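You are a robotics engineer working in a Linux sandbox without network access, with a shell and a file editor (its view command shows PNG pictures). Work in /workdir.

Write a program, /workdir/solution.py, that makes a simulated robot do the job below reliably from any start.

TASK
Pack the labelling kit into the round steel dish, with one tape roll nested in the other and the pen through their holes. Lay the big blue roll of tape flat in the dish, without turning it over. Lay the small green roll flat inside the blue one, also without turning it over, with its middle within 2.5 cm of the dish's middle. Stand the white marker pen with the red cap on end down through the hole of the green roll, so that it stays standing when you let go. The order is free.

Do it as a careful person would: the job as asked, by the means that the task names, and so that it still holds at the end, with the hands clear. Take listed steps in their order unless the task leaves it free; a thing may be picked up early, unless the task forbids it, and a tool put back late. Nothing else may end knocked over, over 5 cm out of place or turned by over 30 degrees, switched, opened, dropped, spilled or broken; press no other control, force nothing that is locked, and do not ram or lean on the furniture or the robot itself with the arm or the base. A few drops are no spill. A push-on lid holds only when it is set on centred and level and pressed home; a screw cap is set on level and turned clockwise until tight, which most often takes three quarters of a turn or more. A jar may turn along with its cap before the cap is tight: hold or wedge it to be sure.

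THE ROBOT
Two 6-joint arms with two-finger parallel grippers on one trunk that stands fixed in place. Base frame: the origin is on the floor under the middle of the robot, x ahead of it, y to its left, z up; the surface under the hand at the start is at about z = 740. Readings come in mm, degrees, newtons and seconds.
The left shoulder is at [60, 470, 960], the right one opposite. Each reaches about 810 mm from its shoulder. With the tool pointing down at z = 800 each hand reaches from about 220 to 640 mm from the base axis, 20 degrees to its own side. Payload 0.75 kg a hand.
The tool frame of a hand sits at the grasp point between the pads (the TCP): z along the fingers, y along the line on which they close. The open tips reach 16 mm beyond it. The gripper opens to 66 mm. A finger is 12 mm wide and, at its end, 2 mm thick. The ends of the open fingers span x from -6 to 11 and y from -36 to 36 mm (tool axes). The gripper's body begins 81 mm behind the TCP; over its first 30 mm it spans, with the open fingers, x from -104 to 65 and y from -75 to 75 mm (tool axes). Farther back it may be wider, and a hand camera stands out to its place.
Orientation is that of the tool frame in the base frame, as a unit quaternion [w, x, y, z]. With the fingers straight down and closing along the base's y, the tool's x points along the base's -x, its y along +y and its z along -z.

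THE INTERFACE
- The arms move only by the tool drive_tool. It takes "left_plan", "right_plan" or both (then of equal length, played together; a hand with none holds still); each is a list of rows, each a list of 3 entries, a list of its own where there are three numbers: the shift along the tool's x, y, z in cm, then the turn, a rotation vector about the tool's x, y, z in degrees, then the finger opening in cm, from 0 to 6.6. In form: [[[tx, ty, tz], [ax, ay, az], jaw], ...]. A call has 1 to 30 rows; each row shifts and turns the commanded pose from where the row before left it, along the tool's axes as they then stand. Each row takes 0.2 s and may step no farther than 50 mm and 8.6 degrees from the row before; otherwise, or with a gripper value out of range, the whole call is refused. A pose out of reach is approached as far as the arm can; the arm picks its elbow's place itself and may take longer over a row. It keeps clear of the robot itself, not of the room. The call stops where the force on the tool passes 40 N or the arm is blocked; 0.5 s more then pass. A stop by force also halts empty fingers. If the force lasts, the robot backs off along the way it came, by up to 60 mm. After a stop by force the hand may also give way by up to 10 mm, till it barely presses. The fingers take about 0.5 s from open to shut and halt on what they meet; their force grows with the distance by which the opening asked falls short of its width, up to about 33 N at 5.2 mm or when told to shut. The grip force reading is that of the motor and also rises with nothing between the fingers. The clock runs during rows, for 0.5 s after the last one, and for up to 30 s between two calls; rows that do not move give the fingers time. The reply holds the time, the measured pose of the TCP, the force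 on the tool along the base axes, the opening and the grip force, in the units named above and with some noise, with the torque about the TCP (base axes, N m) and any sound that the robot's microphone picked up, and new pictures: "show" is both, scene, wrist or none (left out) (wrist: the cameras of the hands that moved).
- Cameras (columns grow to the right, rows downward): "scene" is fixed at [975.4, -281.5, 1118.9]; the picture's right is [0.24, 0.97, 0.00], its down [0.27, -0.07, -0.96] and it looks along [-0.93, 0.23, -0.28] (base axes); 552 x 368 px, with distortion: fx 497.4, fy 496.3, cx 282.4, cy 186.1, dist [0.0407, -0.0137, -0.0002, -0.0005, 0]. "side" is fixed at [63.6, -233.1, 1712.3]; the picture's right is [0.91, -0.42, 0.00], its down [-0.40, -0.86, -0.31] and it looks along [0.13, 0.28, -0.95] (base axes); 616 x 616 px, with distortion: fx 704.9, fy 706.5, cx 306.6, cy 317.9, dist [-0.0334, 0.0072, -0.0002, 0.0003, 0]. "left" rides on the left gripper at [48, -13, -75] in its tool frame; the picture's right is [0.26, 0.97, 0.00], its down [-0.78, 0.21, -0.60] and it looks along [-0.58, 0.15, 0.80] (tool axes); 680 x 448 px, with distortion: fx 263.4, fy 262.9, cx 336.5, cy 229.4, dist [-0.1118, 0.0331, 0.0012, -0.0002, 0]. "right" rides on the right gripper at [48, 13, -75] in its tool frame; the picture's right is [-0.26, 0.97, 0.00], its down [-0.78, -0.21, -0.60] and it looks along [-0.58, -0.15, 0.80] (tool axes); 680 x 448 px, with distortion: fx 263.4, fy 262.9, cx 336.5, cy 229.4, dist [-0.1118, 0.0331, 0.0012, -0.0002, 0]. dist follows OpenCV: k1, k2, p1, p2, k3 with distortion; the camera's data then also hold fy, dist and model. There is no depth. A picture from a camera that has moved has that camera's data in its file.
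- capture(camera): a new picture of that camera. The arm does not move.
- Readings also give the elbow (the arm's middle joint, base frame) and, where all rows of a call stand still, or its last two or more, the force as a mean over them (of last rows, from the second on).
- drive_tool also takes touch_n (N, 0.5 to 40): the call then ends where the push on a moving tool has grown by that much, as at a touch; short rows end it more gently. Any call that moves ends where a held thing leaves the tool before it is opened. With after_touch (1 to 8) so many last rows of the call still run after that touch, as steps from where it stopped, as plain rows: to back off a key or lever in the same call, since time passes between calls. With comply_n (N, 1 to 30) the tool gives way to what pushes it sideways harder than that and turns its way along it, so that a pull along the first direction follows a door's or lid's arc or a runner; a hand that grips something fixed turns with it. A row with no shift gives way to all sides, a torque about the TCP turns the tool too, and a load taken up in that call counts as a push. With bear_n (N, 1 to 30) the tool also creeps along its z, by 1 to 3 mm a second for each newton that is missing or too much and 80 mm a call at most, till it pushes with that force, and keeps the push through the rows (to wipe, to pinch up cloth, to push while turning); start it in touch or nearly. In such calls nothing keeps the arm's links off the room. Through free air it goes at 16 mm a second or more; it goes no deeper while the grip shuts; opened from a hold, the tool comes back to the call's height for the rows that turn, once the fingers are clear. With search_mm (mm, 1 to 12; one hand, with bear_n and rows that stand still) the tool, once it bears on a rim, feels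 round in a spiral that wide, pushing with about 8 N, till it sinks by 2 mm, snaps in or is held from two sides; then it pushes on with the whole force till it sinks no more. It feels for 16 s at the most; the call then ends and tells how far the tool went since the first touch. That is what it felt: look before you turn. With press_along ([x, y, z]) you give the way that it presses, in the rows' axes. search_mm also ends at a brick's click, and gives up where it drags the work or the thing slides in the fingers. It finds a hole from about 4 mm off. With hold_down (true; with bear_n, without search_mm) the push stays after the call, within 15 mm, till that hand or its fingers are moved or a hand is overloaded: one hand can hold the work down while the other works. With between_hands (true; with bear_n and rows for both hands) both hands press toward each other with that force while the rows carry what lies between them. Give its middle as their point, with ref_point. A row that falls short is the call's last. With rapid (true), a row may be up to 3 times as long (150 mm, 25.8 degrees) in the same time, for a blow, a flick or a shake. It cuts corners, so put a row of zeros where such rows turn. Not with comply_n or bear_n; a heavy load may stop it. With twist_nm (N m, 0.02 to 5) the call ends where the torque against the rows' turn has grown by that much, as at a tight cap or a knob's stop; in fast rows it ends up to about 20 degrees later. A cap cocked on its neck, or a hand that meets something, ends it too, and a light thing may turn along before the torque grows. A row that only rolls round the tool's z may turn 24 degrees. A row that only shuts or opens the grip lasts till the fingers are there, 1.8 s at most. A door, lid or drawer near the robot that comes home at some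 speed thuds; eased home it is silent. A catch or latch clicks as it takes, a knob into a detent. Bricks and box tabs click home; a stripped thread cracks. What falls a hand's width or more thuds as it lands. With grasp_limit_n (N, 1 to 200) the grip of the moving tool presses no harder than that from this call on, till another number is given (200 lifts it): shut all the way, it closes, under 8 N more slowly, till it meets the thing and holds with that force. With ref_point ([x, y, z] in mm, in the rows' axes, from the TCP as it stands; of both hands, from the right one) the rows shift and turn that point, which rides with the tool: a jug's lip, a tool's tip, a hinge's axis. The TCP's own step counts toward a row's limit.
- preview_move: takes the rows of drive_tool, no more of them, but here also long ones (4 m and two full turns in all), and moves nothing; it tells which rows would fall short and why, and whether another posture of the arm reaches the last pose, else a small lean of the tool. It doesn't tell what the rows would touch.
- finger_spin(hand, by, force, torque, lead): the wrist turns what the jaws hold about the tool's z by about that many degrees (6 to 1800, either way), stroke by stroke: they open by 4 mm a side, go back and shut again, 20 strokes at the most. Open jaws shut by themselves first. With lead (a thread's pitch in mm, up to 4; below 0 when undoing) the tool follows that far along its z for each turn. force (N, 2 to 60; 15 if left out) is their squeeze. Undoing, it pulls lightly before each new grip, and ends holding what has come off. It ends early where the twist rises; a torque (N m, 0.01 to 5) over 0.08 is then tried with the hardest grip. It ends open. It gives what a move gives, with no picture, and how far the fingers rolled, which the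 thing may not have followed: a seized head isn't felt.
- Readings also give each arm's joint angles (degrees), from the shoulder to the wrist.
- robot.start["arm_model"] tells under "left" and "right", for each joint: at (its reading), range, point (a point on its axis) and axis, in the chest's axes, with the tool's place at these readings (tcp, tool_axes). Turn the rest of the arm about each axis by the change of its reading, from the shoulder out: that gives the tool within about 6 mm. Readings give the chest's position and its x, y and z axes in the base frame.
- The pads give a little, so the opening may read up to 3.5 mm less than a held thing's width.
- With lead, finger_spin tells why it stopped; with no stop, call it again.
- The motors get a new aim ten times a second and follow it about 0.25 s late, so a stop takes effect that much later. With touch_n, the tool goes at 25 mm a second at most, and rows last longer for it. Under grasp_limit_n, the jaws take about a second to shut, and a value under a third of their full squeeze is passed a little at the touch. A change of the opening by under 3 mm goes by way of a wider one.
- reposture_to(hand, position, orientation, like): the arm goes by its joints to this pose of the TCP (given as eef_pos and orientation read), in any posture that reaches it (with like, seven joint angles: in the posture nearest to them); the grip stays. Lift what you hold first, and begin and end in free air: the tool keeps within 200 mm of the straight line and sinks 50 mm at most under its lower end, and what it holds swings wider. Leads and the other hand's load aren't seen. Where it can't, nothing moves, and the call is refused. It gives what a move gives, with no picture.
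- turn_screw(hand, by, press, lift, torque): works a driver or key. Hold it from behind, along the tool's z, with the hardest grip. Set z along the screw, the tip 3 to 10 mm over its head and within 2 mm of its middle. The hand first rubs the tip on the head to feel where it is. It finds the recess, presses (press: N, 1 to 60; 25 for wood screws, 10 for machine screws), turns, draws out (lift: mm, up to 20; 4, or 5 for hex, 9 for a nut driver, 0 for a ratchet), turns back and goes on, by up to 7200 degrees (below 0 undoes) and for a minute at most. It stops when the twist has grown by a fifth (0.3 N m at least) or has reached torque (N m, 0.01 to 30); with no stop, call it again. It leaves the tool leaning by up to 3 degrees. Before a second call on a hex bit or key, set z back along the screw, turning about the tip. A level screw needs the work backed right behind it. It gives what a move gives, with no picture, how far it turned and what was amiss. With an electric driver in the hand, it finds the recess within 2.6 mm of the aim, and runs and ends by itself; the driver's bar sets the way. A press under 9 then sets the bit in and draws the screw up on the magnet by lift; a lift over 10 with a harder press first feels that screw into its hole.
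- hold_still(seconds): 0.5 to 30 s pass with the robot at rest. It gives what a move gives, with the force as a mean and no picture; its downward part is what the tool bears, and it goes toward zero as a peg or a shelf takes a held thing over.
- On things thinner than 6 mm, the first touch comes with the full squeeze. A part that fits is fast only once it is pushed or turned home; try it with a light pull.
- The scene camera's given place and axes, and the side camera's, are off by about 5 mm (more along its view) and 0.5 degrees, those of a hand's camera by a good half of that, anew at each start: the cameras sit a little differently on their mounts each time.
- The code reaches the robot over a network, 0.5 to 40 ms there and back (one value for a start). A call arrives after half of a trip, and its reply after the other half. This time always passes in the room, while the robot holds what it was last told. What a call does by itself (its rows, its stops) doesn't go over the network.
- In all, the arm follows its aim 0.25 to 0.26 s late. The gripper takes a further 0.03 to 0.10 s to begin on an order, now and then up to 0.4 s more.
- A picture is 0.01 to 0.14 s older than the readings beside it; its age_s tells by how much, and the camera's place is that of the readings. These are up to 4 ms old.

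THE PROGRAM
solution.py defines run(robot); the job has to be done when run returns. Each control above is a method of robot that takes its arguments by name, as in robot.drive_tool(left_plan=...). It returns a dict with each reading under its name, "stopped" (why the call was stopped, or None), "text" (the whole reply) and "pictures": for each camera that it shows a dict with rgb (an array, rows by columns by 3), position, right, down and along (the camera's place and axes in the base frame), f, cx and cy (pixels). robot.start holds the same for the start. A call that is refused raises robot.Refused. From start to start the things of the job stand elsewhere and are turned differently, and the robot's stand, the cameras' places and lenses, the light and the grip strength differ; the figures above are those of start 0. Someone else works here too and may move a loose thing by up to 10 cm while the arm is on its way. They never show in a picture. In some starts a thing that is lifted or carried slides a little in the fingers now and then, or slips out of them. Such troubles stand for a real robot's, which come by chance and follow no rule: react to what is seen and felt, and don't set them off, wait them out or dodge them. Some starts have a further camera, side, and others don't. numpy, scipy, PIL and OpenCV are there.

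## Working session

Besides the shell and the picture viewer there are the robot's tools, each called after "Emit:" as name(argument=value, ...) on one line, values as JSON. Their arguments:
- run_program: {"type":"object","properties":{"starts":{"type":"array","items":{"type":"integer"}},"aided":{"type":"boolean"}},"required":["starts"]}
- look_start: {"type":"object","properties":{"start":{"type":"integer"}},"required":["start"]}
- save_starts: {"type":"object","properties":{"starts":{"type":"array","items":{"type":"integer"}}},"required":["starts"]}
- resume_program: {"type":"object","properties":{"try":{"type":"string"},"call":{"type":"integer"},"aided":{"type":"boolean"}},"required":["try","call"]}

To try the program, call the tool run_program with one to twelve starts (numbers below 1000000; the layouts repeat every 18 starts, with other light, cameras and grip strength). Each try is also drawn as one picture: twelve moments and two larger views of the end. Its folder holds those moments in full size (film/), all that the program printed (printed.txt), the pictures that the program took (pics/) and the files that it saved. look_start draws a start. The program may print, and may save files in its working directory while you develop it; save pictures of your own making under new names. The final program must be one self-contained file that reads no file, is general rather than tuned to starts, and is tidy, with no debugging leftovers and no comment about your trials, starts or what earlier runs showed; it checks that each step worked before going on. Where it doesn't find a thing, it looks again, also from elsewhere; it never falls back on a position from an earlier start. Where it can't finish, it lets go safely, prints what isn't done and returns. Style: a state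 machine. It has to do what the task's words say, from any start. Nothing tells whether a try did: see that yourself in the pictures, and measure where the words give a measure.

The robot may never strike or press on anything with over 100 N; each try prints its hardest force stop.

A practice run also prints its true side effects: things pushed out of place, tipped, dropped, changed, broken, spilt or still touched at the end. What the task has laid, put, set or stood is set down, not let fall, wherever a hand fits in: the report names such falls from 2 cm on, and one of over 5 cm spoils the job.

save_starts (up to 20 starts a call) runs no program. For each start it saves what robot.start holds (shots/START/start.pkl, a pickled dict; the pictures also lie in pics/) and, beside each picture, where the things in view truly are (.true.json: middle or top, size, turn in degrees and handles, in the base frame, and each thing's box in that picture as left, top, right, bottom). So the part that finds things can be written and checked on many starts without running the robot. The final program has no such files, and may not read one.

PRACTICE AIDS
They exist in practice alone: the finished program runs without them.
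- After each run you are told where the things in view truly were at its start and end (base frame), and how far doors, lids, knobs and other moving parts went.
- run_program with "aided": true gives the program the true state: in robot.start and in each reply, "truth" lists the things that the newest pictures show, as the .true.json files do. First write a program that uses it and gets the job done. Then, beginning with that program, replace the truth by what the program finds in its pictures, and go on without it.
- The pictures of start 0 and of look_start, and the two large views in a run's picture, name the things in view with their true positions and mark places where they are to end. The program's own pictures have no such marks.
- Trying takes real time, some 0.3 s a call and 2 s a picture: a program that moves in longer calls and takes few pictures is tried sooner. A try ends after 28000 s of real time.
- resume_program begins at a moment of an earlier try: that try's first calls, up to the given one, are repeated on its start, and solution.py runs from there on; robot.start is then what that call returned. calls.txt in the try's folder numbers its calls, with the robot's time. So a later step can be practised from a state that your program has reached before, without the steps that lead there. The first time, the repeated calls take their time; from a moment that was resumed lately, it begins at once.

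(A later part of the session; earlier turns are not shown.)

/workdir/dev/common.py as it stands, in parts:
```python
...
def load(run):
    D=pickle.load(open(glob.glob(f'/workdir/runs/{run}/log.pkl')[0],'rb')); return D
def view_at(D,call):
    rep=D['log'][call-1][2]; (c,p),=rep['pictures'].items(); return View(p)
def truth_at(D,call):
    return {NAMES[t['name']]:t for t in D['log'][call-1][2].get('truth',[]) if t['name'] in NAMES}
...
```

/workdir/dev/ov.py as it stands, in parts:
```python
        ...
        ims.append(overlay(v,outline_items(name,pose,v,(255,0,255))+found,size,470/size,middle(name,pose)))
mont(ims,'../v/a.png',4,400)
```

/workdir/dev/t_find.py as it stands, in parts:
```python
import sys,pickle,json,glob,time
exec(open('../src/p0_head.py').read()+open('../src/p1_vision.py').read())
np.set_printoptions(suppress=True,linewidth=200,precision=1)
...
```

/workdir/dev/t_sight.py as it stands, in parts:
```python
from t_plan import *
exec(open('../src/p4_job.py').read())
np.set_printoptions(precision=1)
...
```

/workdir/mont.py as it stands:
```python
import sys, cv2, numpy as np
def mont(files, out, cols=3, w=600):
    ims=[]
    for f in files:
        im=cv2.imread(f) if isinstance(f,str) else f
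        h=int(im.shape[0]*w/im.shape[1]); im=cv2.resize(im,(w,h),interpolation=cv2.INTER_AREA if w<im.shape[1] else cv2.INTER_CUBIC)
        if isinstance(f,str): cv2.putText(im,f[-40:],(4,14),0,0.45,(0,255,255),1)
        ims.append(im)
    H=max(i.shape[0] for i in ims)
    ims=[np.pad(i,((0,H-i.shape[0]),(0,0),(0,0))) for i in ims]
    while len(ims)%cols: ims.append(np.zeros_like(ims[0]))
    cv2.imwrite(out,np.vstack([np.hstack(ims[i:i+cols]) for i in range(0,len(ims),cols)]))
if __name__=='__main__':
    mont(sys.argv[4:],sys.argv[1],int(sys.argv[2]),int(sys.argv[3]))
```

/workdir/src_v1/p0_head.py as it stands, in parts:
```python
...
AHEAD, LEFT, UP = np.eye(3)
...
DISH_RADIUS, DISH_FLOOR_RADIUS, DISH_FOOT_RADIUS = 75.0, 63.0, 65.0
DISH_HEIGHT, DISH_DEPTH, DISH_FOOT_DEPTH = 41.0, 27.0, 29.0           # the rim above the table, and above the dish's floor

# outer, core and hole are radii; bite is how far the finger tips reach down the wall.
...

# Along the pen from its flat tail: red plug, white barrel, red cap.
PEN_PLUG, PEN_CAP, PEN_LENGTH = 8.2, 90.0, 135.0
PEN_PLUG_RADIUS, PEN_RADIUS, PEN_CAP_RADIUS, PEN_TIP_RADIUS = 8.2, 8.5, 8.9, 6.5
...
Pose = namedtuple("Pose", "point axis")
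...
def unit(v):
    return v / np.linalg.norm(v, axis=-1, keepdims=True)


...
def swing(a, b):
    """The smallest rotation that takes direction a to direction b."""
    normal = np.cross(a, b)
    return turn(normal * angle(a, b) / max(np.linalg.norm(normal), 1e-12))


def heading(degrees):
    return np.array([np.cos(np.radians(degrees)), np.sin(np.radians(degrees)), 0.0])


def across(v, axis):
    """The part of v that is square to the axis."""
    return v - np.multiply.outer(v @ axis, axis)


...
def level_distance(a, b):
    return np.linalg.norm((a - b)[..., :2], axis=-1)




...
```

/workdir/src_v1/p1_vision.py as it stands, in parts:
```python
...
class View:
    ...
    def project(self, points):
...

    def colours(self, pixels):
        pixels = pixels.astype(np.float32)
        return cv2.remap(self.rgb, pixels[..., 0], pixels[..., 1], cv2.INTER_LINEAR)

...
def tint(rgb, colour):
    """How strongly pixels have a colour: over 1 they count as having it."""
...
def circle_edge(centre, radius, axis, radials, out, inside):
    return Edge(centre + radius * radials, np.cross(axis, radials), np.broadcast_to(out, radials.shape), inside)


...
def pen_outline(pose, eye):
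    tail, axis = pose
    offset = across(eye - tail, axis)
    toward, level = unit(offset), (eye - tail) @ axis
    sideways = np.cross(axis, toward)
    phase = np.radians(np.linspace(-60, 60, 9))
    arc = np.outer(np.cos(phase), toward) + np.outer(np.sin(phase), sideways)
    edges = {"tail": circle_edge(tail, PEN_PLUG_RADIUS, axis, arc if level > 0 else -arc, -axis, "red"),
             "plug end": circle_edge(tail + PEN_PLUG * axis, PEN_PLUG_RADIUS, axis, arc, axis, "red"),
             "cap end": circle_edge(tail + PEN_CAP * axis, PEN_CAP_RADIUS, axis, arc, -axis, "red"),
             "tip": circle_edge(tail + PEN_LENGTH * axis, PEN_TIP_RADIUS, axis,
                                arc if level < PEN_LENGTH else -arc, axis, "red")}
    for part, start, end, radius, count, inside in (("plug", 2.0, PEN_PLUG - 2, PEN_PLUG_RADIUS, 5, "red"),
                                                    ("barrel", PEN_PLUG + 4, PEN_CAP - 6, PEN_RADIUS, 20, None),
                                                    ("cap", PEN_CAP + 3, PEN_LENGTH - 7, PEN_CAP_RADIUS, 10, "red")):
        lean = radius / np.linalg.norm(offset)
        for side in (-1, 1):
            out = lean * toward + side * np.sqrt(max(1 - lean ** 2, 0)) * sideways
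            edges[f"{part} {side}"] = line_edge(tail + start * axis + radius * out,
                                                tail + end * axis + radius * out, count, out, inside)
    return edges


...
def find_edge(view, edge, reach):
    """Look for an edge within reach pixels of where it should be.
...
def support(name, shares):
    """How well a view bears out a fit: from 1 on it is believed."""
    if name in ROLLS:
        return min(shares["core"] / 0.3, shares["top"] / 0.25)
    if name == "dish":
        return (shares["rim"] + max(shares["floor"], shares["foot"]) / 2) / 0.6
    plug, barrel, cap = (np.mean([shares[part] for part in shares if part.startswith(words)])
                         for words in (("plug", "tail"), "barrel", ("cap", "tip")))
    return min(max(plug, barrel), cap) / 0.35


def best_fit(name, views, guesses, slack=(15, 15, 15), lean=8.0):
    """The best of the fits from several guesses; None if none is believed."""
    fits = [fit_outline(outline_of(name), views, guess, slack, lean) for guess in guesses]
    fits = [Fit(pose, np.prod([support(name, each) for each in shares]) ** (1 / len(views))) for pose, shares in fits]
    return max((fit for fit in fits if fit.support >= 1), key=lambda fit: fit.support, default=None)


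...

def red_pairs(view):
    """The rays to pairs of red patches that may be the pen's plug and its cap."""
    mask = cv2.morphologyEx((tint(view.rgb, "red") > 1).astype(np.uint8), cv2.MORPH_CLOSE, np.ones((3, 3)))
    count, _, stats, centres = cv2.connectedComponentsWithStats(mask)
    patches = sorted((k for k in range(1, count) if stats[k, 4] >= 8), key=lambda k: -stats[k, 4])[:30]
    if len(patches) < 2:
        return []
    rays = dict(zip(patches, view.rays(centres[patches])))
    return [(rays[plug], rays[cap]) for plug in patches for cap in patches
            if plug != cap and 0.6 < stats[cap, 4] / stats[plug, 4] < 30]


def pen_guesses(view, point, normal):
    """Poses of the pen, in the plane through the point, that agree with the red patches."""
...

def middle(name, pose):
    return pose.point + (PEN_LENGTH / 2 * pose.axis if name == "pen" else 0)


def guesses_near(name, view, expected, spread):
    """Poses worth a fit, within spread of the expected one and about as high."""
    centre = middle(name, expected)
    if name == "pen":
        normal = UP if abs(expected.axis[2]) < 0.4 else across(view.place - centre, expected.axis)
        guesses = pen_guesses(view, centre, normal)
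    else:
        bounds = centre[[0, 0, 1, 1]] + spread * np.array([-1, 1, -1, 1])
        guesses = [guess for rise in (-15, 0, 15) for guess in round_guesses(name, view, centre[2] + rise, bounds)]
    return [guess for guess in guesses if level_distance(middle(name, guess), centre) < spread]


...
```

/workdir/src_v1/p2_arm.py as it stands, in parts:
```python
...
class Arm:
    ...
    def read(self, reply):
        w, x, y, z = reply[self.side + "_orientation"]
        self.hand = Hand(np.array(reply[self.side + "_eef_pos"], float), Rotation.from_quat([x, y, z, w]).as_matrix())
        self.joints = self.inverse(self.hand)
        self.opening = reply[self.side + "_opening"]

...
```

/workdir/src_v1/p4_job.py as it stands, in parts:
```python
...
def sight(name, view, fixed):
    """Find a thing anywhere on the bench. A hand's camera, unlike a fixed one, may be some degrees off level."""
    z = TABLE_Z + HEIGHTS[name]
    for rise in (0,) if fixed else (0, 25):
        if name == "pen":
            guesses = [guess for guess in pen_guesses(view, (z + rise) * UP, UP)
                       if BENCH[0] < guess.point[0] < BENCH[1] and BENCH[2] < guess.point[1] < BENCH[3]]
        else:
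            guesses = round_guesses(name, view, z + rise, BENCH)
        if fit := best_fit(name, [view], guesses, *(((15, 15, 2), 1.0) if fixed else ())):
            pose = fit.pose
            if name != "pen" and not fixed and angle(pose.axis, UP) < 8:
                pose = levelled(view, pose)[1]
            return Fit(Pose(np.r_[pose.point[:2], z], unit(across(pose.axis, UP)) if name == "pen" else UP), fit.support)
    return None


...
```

View /workdir/v/a.png

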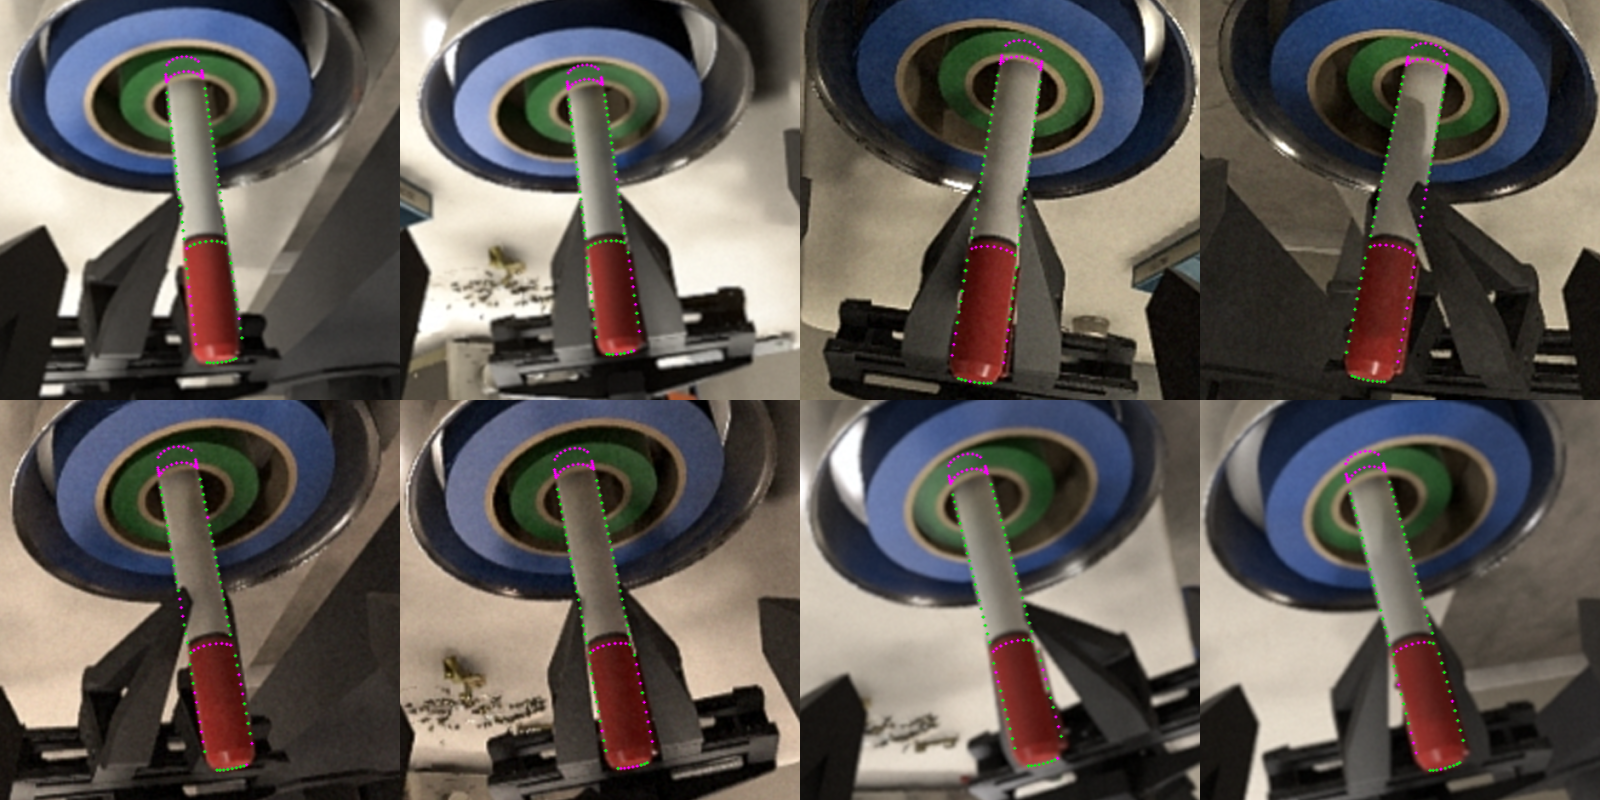

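```bash
cd /workdir/dev && cat > pen0.py <<'EOF'
from common import *
rows=[]
for run in ('010_start2','011_start0','011_start1','011_start4','011_start5','011_start6'):
    D=load(run)
    for n,name,nv,fit,cams,g in D['fits']:
        if name=='pen' and fit and n>0 and D['log'][n-1][2].get('pictures') and nv==1:
            v=view_at(D,n); v.place,v.axes=cams[0]; pose=Pose(fit[0],fit[1])
            out=[]
            for k,e in pen_outline(pose,v.place).items():
                p,nn,f=find_edge(v,e,4)
                if len(p):
                    sc=np.linalg.norm(p-v.place,axis=1)/263
                    out.append('%s %.1f(%d)'%(k,np.median(((f-v.project(p))*nn).sum(1)*sc),len(p)))
            print(run[-2:],n,' '.join(out))
            s=np.arange(-6,142,0.125); t=unit(across(v.place-pose.point,pose.axis))
            P=pose.point+np.outer(s,pose.axis)+8.6*t
            c=v.colours(v.project(P)[None])[...,::-1]; rows.append(np.repeat(c,14,0))
im=np.vstack(rows).astype(np.uint8)
for x in (0,PEN_PLUG,PEN_CAP,PEN_LENGTH): im[::3,int((x+6)*8)]=(0,255,0)
cv2.imwrite('../v/a.png',im)
EOF
python3 pen0.py
```

```text
t2 79 tail 0.2(6) plug end 0.2(7) cap end 0.1(9) tip 0.2(9) plug -1 -0.3(3) plug 1 0.5(3) barrel -1 -0.0(20) barrel 1 -0.3(20) cap -1 -0.1(10) cap 1 1.0(9)
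t2 81 tail -2.0(8) plug end 2.0(7) cap end -0.1(8) tip -0.0(9) plug -1 0.1(5) plug 1 0.1(5) barrel -1 -0.2(20) barrel 1 -0.1(20) cap -1 -0.1(10) cap 1 1.4(10)
t2 83 cap end 0.0(7) tip 0.0(9) plug -1 0.1(4) barrel -1 -0.2(20) barrel 1 -0.0(20) cap -1 -0.8(10) cap 1 1.0(10)
t0 89 tail -0.0(9) plug end -0.1(7) cap end 0.0(9) tip 0.1(9) plug -1 0.0(3) plug 1 0.0(3) barrel -1 -0.0(20) barrel 1 -0.4(20) cap -1 -0.0(10) cap 1 -0.9(10)
t0 91 tail 0.2(1) plug end 0.1(7) cap end 0.0(9) tip 0.0(9) plug -1 0.1(4) plug 1 0.2(4) barrel -1 0.0(20) barrel 1 -0.0(20) cap -1 -0.2(10) cap 1 1.4(8)
t0 93 plug end 0.1(2) cap end -0.0(7) tip -0.0(9) plug -1 0.1(2) barrel -1 -0.0(20) barrel 1 0.0(20) cap -1 -0.0(10) cap 1 1.2(5)
t1 93 
t1 93 tail -1.4(9) plug end 0.2(9) cap end 11.7(9) tip -0.6(9) plug -1 0.1(5) plug 1 -0.0(5) barrel -1 -0.4(20) barrel 1 -0.4(20) cap -1 0.2(10) cap 1 0.6(10)
t1 95 tail 0.2(2) plug end 0.1(5) cap end 0.1(9) tip 0.1(9) plug -1 0.4(3) plug 1 0.1(3) barrel -1 -0.1(20) barrel 1 -2.2(20) cap -1 0.0(10) cap 1 0.4(7)
t1 97 tail -1.9(7) plug end 2.0(7) cap end -0.3(9) tip -0.1(9) plug -1 0.1(5) plug 1 0.3(5) barrel -1 -0.0(20) barrel 1 -0.1(20) cap -1 0.0(10) cap 1 0.6(10)
t1 99 plug end 1.5(2) cap end -0.0(8) tip -0.0(9) plug -1 0.2(2) plug 1 0.3(5) barrel -1 -0.0(20) barrel 1 -0.1(20) cap -1 -0.3(10) cap 1 0.2(8)
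t4 80 tail 0.1(9) plug end 0.0(8) cap end 0.2(9) tip 0.1(9) plug -1 0.1(3) plug 1 0.2(4) barrel -1 -0.1(20) barrel 1 -0.4(20) cap -1 0.0(10) cap 1 0.8(10)
t4 82 plug end 0.2(9) cap end 0.0(9) tip -0.0(9) plug -1 0.2(4) plug 1 0.4(3) barrel -1 0.1(20) barrel 1 0.1(20) cap -1 -0.4(10) cap 1 1.2(10)
t4 84 plug end 0.0(3) cap end 0.0(8) tip -0.0(9) plug -1 0.2(3) barrel -1 -0.0(19) barrel 1 0.2(20) cap -1 -0.3(10) cap 1 0.9(8)
t5 107 plug end 0.0(6) cap end 0.1(9) tip 0.0(9) plug -1 -0.0(4) plug 1 0.4(3) barrel -1 0.1(20) barrel 1 -0.0(20) cap -1 -0.2(10) cap 1 1.2(10)
t5 109 plug end 1.2(1) cap end -0.1(8) tip -0.1(9) plug -1 -0.0(1) barrel -1 0.0(20) barrel 1 0.0(20) cap -1 -0.2(10) cap 1 1.5(10)
t5 111 cap end -0.0(7) tip 0.0(9) barrel -1 0.0(20) barrel 1 0.0(18) cap -1 -0.6(10) cap 1 1.3(6)
t6 91 tail -2.8(9) plug end 2.2(9) cap end 2.0(9) tip 0.1(9) plug -1 -0.4(5) plug 1 -0.0(5) barrel -1 -0.1(20) barrel 1 -0.6(20) cap -1 0.0(10) cap 1 0.8(10)
t6 93 plug end 0.1(7) cap end 1.3(8) tip -0.0(9) plug -1 -0.1(4) plug 1 0.1(2) barrel -1 0.0(20) barrel 1 -0.0(20) cap -1 0.2(10) cap 1 1.8(6)
t6 95 cap end 0.0(6) tip 0.1(9) barrel -1 -0.0(20) barrel 1 -0.0(20) cap -1 -0.8(10) cap 1 1.3(10)
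```

View /workdir/v/a.png

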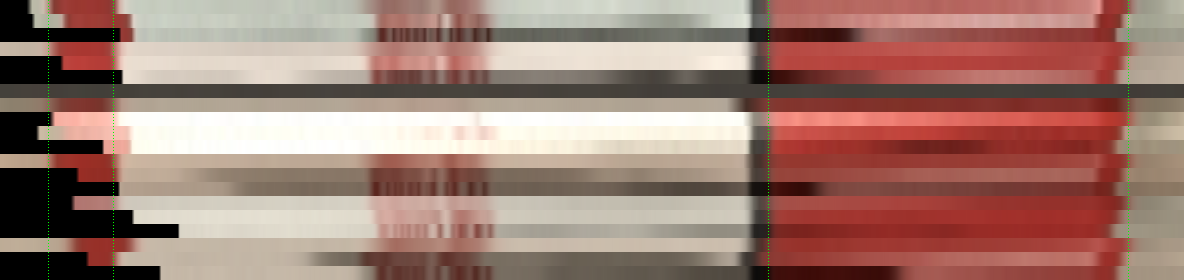

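```bash
cd /workdir/dev && cat t_plan.py; nproc
```

```text
import sys,time,pickle,glob,json
exec(''.join(open(f'../src/{f}').read() for f in ('p0_head.py','p1_vision.py','p2_arm.py','p3_plan.py')))
np.set_printoptions(suppress=True,linewidth=220,precision=0)
NAMES={'masking tape':'blue','insulating tape':'green','steel parts dish':'dish','marker pen':'pen'}
def true_pose(t):
    n=NAMES[t['name']]; c=np.array(t['centre'])
    if n=='pen': a=heading(t['yaw']); return Pose(c-67.5*a,a)
    return Pose(np.r_[c[:2],t['foot_top_z'][1]],UP)
def layout(s):
    T={}
    for f in glob.glob(f'../shots/{s}/pics/*.true.json'):
        for t in json.load(open(f))['things']:
            if t['name'] in NAMES: T[NAMES[t['name']]]=true_pose(t)
    return T
class Rb: pass
def ii(x): return np.round(x).astype(int)
if __name__=='__main__':
 for s in range(18):
    r=Rb(); r.start=pickle.load(open(f'../shots/{s}/start.pkl','rb')); W=layout(s); room=Room(); room.dish=W['dish'].point; arms=[Arm(r,h,room) for h in ('left','right')]
    for a in arms: a.joints=a.inverse(Hand(np.array([300,np.sign(a.shoulder[1])*350,1000.]),hand_axes(0)))
    for n in ['pen']:
        t=time.time(); p=plan_job(arms,n,W)
        if not p: print(s,n,'NONE'); continue
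        q=p.arm.inverse(p.pick)
        pl=min(places(p.arm,n,p.grip,W['dish'].point),key=lambda o:o[2]+wrist_travel(q,o[1]))
        w=arms[1-arms.index(p.arm)]
        st=plan_stations(w,W['dish'].point,np.vstack([p.arm.hull(raised(pl[0],h)) for h in (0,HOVER)]))
        print(s,n[0],p.arm.side[0],'ax',ii(np.degrees(np.arctan2(p.grip.axis[0],-p.grip.axis[2]))),'pick',ii(q),ii(p.arm.ease(p.pick)),'place',ii(pl[1]),ii(p.arm.ease(pl[0])),'st',[(ii(h.point).tolist(),ii(w.inverse(h)[3:]).tolist()) for h in st] if st else None,'%.1f'%(time.time()-t))
2
```

```bash
cd /workdir && python3 - <<'EOF'
p=open('src/p0_head.py').read()
p=p.replace("""# Along the pen from its flat tail: red plug, white barrel, red cap.
PEN_PLUG, PEN_CAP, PEN_LENGTH = 8.2, 90.0, 135.0""","""# Along the pen from its flat tail: red plug, white barrel, dark collar, red cap.
PEN_PLUG, PEN_COLLAR, PEN_CAP, PEN_LENGTH = 8.2, 88.0, 90.0, 135.0""")
p=p.replace("""DISH_HEIGHT, DISH_DEPTH, DISH_FOOT_DEPTH = 41.0, 27.0, 29.0           # the rim above the table, and above the dish's floor
""","""# The dish's rim above the table, above its floor and above the foot of its outer wall.
DISH_HEIGHT, DISH_DEPTH, DISH_FOOT_DEPTH = 41.0, 27.0, 29.0
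""")
p=p.replace("\n\n\n\n\n","\n\n\n")
open('src/p0_head.py','w').write(p)
p=open('src/p1_vision.py').read()
p=p.replace(""""cap end": circle_edge(tail + PEN_CAP * axis, PEN_CAP_RADIUS, axis, arc, -axis, "red"),""",""""collar": circle_edge(tail + PEN_COLLAR * axis, PEN_RADIUS, axis, arc, -axis, None),""")
i=p.index("    plug, barrel, cap = (np.mean"); j=p.index("def best_fit")
p=p[:i]+'''    barrel = (shares["barrel -1"] + shares["barrel 1"]) / 2
    plug = (shares["plug end"] + shares["tail"]) / 2
    cap = (max(shares["cap -1"], shares["cap 1"]) + max(shares["tip"], shares["collar"])) / 2
    return min(max(plug, barrel), cap) / 0.45


'''+p[j:]
i=p.index("def red_pairs"); j=p.index("def middle(")
p=p[:i]+'''def red_patches(view):
    """The red patches, largest first, each as the rays round its border."""
    mask = cv2.morphologyEx((tint(view.rgb, "red") > 1).astype(np.uint8), cv2.MORPH_CLOSE, np.ones((3, 3)))
    borders = cv2.findContours(mask, cv2.RETR_EXTERNAL, cv2.CHAIN_APPROX_NONE)[0]
    borders = sorted(borders, key=cv2.contourArea, reverse=True)[:30]
    return [view.rays(border) for border in borders if cv2.contourArea(border) >= 3]


def lying_pen_guesses(view, z):
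    """Poses of the pen, lying level at z, for which two red patches would be its plug and its cap."""
    rays = [patch.mean(0) for patch in red_patches(view)]
    points = [view.place + ray * (z - view.place[2]) / ray[2] for ray in rays if ray[2] < 0]
    return [Pose((plug + cap) / 2 - unit(cap - plug) * (PEN_PLUG + PEN_CAP + PEN_LENGTH) / 4, unit(cap - plug))
            for cap in points for plug in points
            if abs(np.linalg.norm(cap - plug) / ((PEN_LENGTH + PEN_CAP - PEN_PLUG) / 2) - 1) < 0.25]


def cap_guesses(view):
    """Poses of the pen, turned any way, for which a red patch would be its cap."""
    guesses = []
    for rays in red_patches(view)[:6]:
        axes = swing(UP, unit(rays.mean(0)))
        local = rays @ axes
        centre, sides, degrees = cv2.minAreaRect((local[:, :2] / local[:, 2:] * view.focal[0]).astype(np.float32))
        width, length = np.sort(np.add(sides, 1)) / view.focal[0]
        ray = axes @ unit(np.r_[centre, view.focal[0]])
        along = axes @ heading(degrees + 90 * (sides[1] > sides[0]))
        for cos, sin, _ in map(heading, (40, 65, 90, 115, 140, 220, 245, 270, 295, 320)):
            distance = ((PEN_LENGTH - PEN_CAP) * abs(sin) + 2 * PEN_TIP_RADIUS * abs(cos)) / length
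            if abs(width * distance / (2 * PEN_CAP_RADIUS) - 1) < 0.3:
                axis = unit(cos * ray + sin * along)
                guesses.append(Pose(view.place + distance * ray - (PEN_CAP + PEN_LENGTH) / 2 * axis, axis))
    return guesses


'''+p[j:]
p=p.replace('''        normal = UP if abs(expected.axis[2]) < 0.4 else across(view.place - centre, expected.axis)
        guesses = pen_guesses(view, centre, normal)
''','''        guesses = lying_pen_guesses(view, centre[2]) + cap_guesses(view)
''')
p=p.replace("return [guess for guess in guesses if level_distance(middle(name, guess), centre) < spread]","return [guess for guess in guesses if np.linalg.norm(middle(name, guess) - centre) < spread]")
p=p.replace('"""Poses worth a fit, within spread of the expected one and about as high."""','"""Poses worth a fit, within spread of the expected one."""')
open('src/p1_vision.py','w').write(p)
p=open('src/p4_job.py').read()
p=p.replace("pen_guesses(view, (z + rise) * UP, UP)","lying_pen_guesses(view, z + rise)")
open('src/p4_job.py','w').write(p)
EOF
cd dev; cat > pen1.py <<'EOF'
from common import *
for run in sys.argv[1:]:
    D=load(run); done=set()
    for n,name,nv,fit,cams,g in D['fits']:
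        if name=='pen' and n>0 and n not in done and D['log'][n-1][0]=='drive_tool' and D['log'][n-1][2].get('pictures'):
            done.add(n)
            v=view_at(D,n); v.place,v.axes=cams[-1] if nv==1 else (v.place,v.axes); T=truth_at(D,n)['pen']; c=np.array(T['centre'])
            t=time.time(); G=[g for g in cap_guesses(v) if np.linalg.norm(middle('pen',g)-c)<130]
            fs=[best_fit('pen',[v],[g]) for g in G]; f=max((f for f in fs if f),key=lambda f:f.support,default=None)
            print(run[-2:],n,nv,len(G),sum(1 for f in fs if f),f and ((middle('pen',f.pose)-c).round(),(f.pose.axis*57.3).round(),float(round(f.support,1))),fit and ((fit[0]+67.5*fit[1]-c).round(),(fit[1]*57.3).round(),float(round(fit[2],1))),'%.1f'%(time.time()-t))
EOF
python3 pen1.py 011_start1 011_start3 011_start5 | sed 's/array//g';  python3 t_sight.py 0 1 2 3 4 5 6 7 8 9 10 11 12 13 14 15 16 17 | cut -c1-4,130-
```

```text
t1 89 1 10 3 (([ 2., -5.,  8.]), ([ -4., -41.,  40.]), 1.8) None 0.2
t1 95 1 10 3 (([ 2.,  6., -1.]), ([ -6., -53.,  20.]), 1.8) (([ 3.,  9., 10.]), ([ -6., -57.,   2.]), 2.0) 0.2
t1 97 1 10 3 (([1., 8., 0.]), ([ -6., -56.,   8.]), 1.5) (([1., 9., 8.]), ([ -7., -57.,   1.]), 2.4) 0.2
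t1 99 1 10 3 (([ -1.,  -1., -19.]), ([ -6., -54.,  19.]), 1.7) (([1., 7., 6.]), ([ -7., -57.,  -0.]), 1.8) 0.2
t1 108 2 10 4 (([11., -2., 14.]), ([-6., 23., 52.]), 1.7) (([10., -1., 13.]), ([-2.,  6., 57.]), 1.4) 0.3
t1 113 2 10 4 (([ 9., -0., 29.]), ([12., 40., 40.]), 1.4) (([ 8., -2., 12.]), ([ 1.,  3., 57.]), 1.3) 0.3
t1 118 2 12 3 (([ 6.,  7., 12.]), ([-0.,  6., 57.]), 1.9) (([ 8., -3., 13.]), ([ 1.,  3., 57.]), 1.2) 0.3
t1 123 2 10 3 (([ 9., -2., 18.]), ([ 3.,  9., 57.]), 1.9) (([ 9., -3., 15.]), ([ 1.,  2., 57.]), 1.4) 0.2
t1 132 2 10 2 (([ 7.,  5., 13.]), ([-1.,  8., 57.]), 2.1) (([ 8., -4., 15.]), ([ 1.,  3., 57.]), 1.6) 0.2
t3 89 1 10 4 (([ 3., 11.,  3.]), ([ -2., -54.,  19.]), 1.6) None 0.2
t3 95 1 10 4 (([ 1., 16., 10.]), ([  0., -57.,   1.]), 2.2) None 0.2
t3 101 1 10 4 (([ 1., 16., 10.]), ([  0., -57.,   1.]), 2.1) None 0.2
t3 107 1 10 3 (([ 1., 16., 10.]), ([  0., -57.,   1.]), 2.0) None 0.2
t3 113 1 10 4 (([ 1., 16., 10.]), ([  0., -57.,   1.]), 2.1) None 0.2
t5 107 1 10 3 (([ 9., -2.,  5.]), ([-26., -51.,   2.]), 2.2) (([ 9., -2.,  5.]), ([-26., -51.,   1.]), 2.2) 0.2
t5 109 1 10 3 (([ 7., -1.,  4.]), ([-26., -51.,  -0.]), 2.0) (([ 7., -1.,  3.]), ([-26., -51.,   0.]), 2.1) 0.2
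t5 111 1 4 1 (([ 0., -5., 14.]), ([-23., -51., -13.]), 1.1) (([ 5., -3.,  2.]), ([-26., -51.,  -1.]), 1.7) 0.1
t5 121 2 10 3 (([ 2.,  1., 11.]), ([ 10., -44.,  35.]), 1.5) (([ 3.,  1., -0.]), ([-0., -2., 57.]), 1.2) 0.2
t5 126 2 10 4 (([ 6.,  6., -0.]), ([ -8., -13.,  55.]), 1.8) (([ 4., -0., -1.]), ([-5., -1., 57.]), 1.3) 0.2
t5 131 2 10 3 (([ 7.,  2., -2.]), ([-2., -3., 57.]), 1.9) (([7., 2., 0.]), ([-4.,  2., 57.]), 1.3) 0.2
t5 136 2 10 5 (([ 5., -3.,  0.]), ([-5., -5., 57.]), 1.6) (([6., 2., 0.]), ([-3., -1., 57.]), 1.4) 0.2
t5 141 2 10 3 (([ 7.,  1., -1.]), ([-3., -5., 57.]), 1.7) (([7., 2., 0.]), ([-4.,  0., 57.]), 1.4) 0.3
t5 150 2 10 4 (([ 7., -3.,  1.]), ([-4., -3., 57.]), 1.9) (([7., 0., 2.]), ([-4., -3., 57.]), 1.9) 0.3
  0   9= 10| p  13/2.0   9/2.2    -      6/2.2 =  8=  9 1.3
  1   6=  9| p   4/2.0  28/2.2    -      8/2.2 =  4= 15 1.0
  2   4=  7| p  10/1.9  26/2.1    -      3/2.2 =  8= 17 1.1
  3   2=  7| p   3/1.4  26/2.2  18/2.0   5/1.9 =  3=  4 1.0
  4   3= 13| p  25/1.9   7/2.2   9/2.1   5/1.9 =  7=  9 1.2
  5   8=  8| p   3/2.0  26/2.2    -      9/1.9 =  3= 14 1.0
  6   5=  3| p  17/1.9  15/2.2    -      7/2.2 =  7=  7 1.0
  7   9=  8| p    -     23/2.2  16/2.2  10/2.2 = 17= 16 1.0
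  8   5=  6| p    -     27/2.2   8/2.2   6/1.3 =  8= 18 1.1
  9   2=  3| p  19/1.9   2/2.2    -      2/1.6 =  2=  9 0.9
 10   4=  5| p  10/1.9  27/2.2    -      5/2.2 =  4= 10 1.1
 11   3=  2| p    -     11/2.0  20/1.4    -    =  5=  5 1.1
 12   3=  1| p    -      7/2.2  42/1.1    -    = 24= 24 1.1
 13   2=  2| p   3/1.5  12/2.2  12/1.7   5/1.2 =  7=  9 1.2
 14   1=  4| p  13/1.9    -       -      1/2.2 =  6= 13 1.2
 15   5=  8| p   4/1.9   4/2.2   3/2.2   5/2.2 =  0=  3 1.3
 16   5=  9| p  18/1.9  13/2.1    -       -    = 14= 14 1.1
 17   3=  4| p    -      5/1.4  19/1.2   5/2.2 =  5=  7 1.0
```

```bash
cd /workdir && python3 - <<'EOF'
p=open('src/p1_vision.py').read()
i=p.index("def lying_pen_guesses"); j=p.index("def middle(")
p=p[:i]+'''def paired_guesses(view, z):
    """Poses of the pen, lying level at z, for which two red patches would be its plug and its cap."""
    points = [view.meets(patch.mean(0), z) for patch in red_patches(view)]
    return [Pose((plug + cap) / 2 - unit(cap - plug) * (PEN_PLUG + PEN_CAP + PEN_LENGTH) / 4, unit(cap - plug))
            for cap in points for plug in points
            if abs(np.linalg.norm(cap - plug) / ((PEN_LENGTH + PEN_CAP - PEN_PLUG) / 2) - 1) < 0.25]


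def cap_guesses(view, z):
    """Poses of the pen, lying level at z or turned any way, for which a red patch would be its cap."""
    caps = []
    for rays in red_patches(view)[:6]:
        axes = swing(UP, unit(rays.mean(0)))
        local = rays @ axes
        centre, sides, degrees = cv2.minAreaRect((local[:, :2] / local[:, 2:] * view.focal[0]).astype(np.float32))
        width, length = np.sort(np.add(sides, 1)) / view.focal[0]
        ray = axes @ unit(np.r_[centre, view.focal[0]])
        along = axes @ heading(degrees + 90 * (sides[1] > sides[0]))
        level = unit(np.cross(np.cross(ray, along), UP))
        caps += [(view.meets(ray, z), level), (view.meets(ray, z), -level)]
        for cos, sin, _ in map(heading, (40, 65, 90, 115, 140, 220, 245, 270, 295, 320)):
            distance = ((PEN_LENGTH - PEN_CAP) * abs(sin) + 2 * PEN_TIP_RADIUS * abs(cos)) / length
            if abs(width * distance / (2 * PEN_CAP_RADIUS) - 1) < 0.3:
                caps.append((view.place + distance * ray, unit(cos * ray + sin * along)))
    return [Pose(cap - (PEN_CAP + PEN_LENGTH) / 2 * axis, axis) for cap, axis in caps]


'''+p[j:]
p=p.replace("lying_pen_guesses(view, centre[2]) + cap_guesses(view)","paired_guesses(view, centre[2]) + cap_guesses(view, centre[2])")
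p=p.replace('''    def colours(self, pixels):''','''    def meets(self, ray, z):
        """Where a ray comes down to the height z; far away if it doesn't."""
        return self.place + ray * (z - self.place[2]) / min(ray[2], -1e-3)

    def colours(self, pixels):''')
p=p.replace('''    """The best of the fits from several guesses; None if none is believed."""''','''    """The best of the fits from several guesses, favouring the first one's slope; None if none is believed."""''')
p=p.replace('''    return max((fit for fit in fits if fit.support >= 1), key=lambda fit: fit.support, default=None)''','''    return max((fit for fit in fits if fit.support >= 1), default=None,
               key=lambda fit: fit.support - abs(fit.pose.axis[2] - guesses[0].axis[2]))''')
open('src/p1_vision.py','w').write(p)
p=open('src/p4_job.py').read()
p=p.replace("lying_pen_guesses","paired_guesses")
open('src/p4_job.py','w').write(p)
p=open('dev/pen1.py').read()
p=p.replace("G=[g for g in cap_guesses(v) if","G=[g for g in cap_guesses(v,c[2]) if").replace("f=max((f for f in fs if f),key=lambda f:f.support,default=None)","f=best_fit('pen',[v],[Pose(c+[50,50,0],AHEAD if c[2]<760 else UP)]+G)").replace("if name=='pen' and","if name=='pen' and nv==1 and")
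open('dev/pen1.py','w').write(p)
EOF
cd dev; python3 pen1.py 011_start1 011_start3 011_start5 011_start6 | sed 's/array//g'
```

```text
t1 89 1 14 4 (([ 3.,  8., 10.]), ([ -7., -57.,   5.]), 1.4) None 0.7
t1 95 1 16 4 (([ 2.,  6., -1.]), ([ -6., -53.,  20.]), 1.8) (([ 3.,  9., 10.]), ([ -6., -57.,   2.]), 2.0) 0.8
t1 97 1 16 4 (([1., 9., 7.]), ([ -6., -57.,   2.]), 2.1) (([1., 9., 8.]), ([ -7., -57.,   1.]), 2.4) 0.8
t1 99 1 22 4 (([1., 7., 5.]), ([ -7., -57.,   1.]), 1.6) (([1., 7., 6.]), ([ -7., -57.,  -0.]), 1.8) 1.1
t3 89 1 16 5 (([ 2., 13., 10.]), ([  0., -57.,   3.]), 2.1) None 0.8
t3 95 1 14 5 (([ 1., 16.,  9.]), ([  0., -57.,   2.]), 2.2) None 0.7
t3 101 1 12 5 (([ 2., 15.,  8.]), ([  0., -57.,   2.]), 2.2) None 0.5
t3 107 1 12 4 (([ 1., 16.,  8.]), ([  0., -57.,   2.]), 2.1) None 0.6
t3 113 1 12 5 (([ 1., 16.,  8.]), ([  0., -57.,   2.]), 2.1) None 0.5
t5 107 1 16 4 (([ 9., -2.,  5.]), ([-26., -51.,   2.]), 2.2) (([ 9., -2.,  5.]), ([-26., -51.,   1.]), 2.2) 0.6
t5 109 1 14 4 (([ 7., -1.,  2.]), ([-26., -51.,   1.]), 2.1) (([ 7., -1.,  3.]), ([-26., -51.,   0.]), 2.1) 0.8
t5 111 1 6 2 (([ 5., -3.,  2.]), ([-26., -51.,  -1.]), 1.7) (([ 5., -3.,  2.]), ([-26., -51.,  -1.]), 1.7) 0.4
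t6 91 1 14 3 (([-4.,  4., -4.]), ([ 3., 52., 24.]), 1.7) (([-4.,  2., -3.]), ([ 2., 57.,  4.]), 2.1) 0.6
t6 93 1 18 2 (([-4., -2., -4.]), ([ 2., 57.,  6.]), 2.0) (([-4., -1., -5.]), ([ 2., 57.,  3.]), 1.4) 0.8
t6 95 1 18 1 (([-5., -5., -3.]), ([ 2., 57.,  5.]), 1.2) (([-5., -5., -3.]), ([ 2., 57.,  4.]), 1.3) 0.7
```

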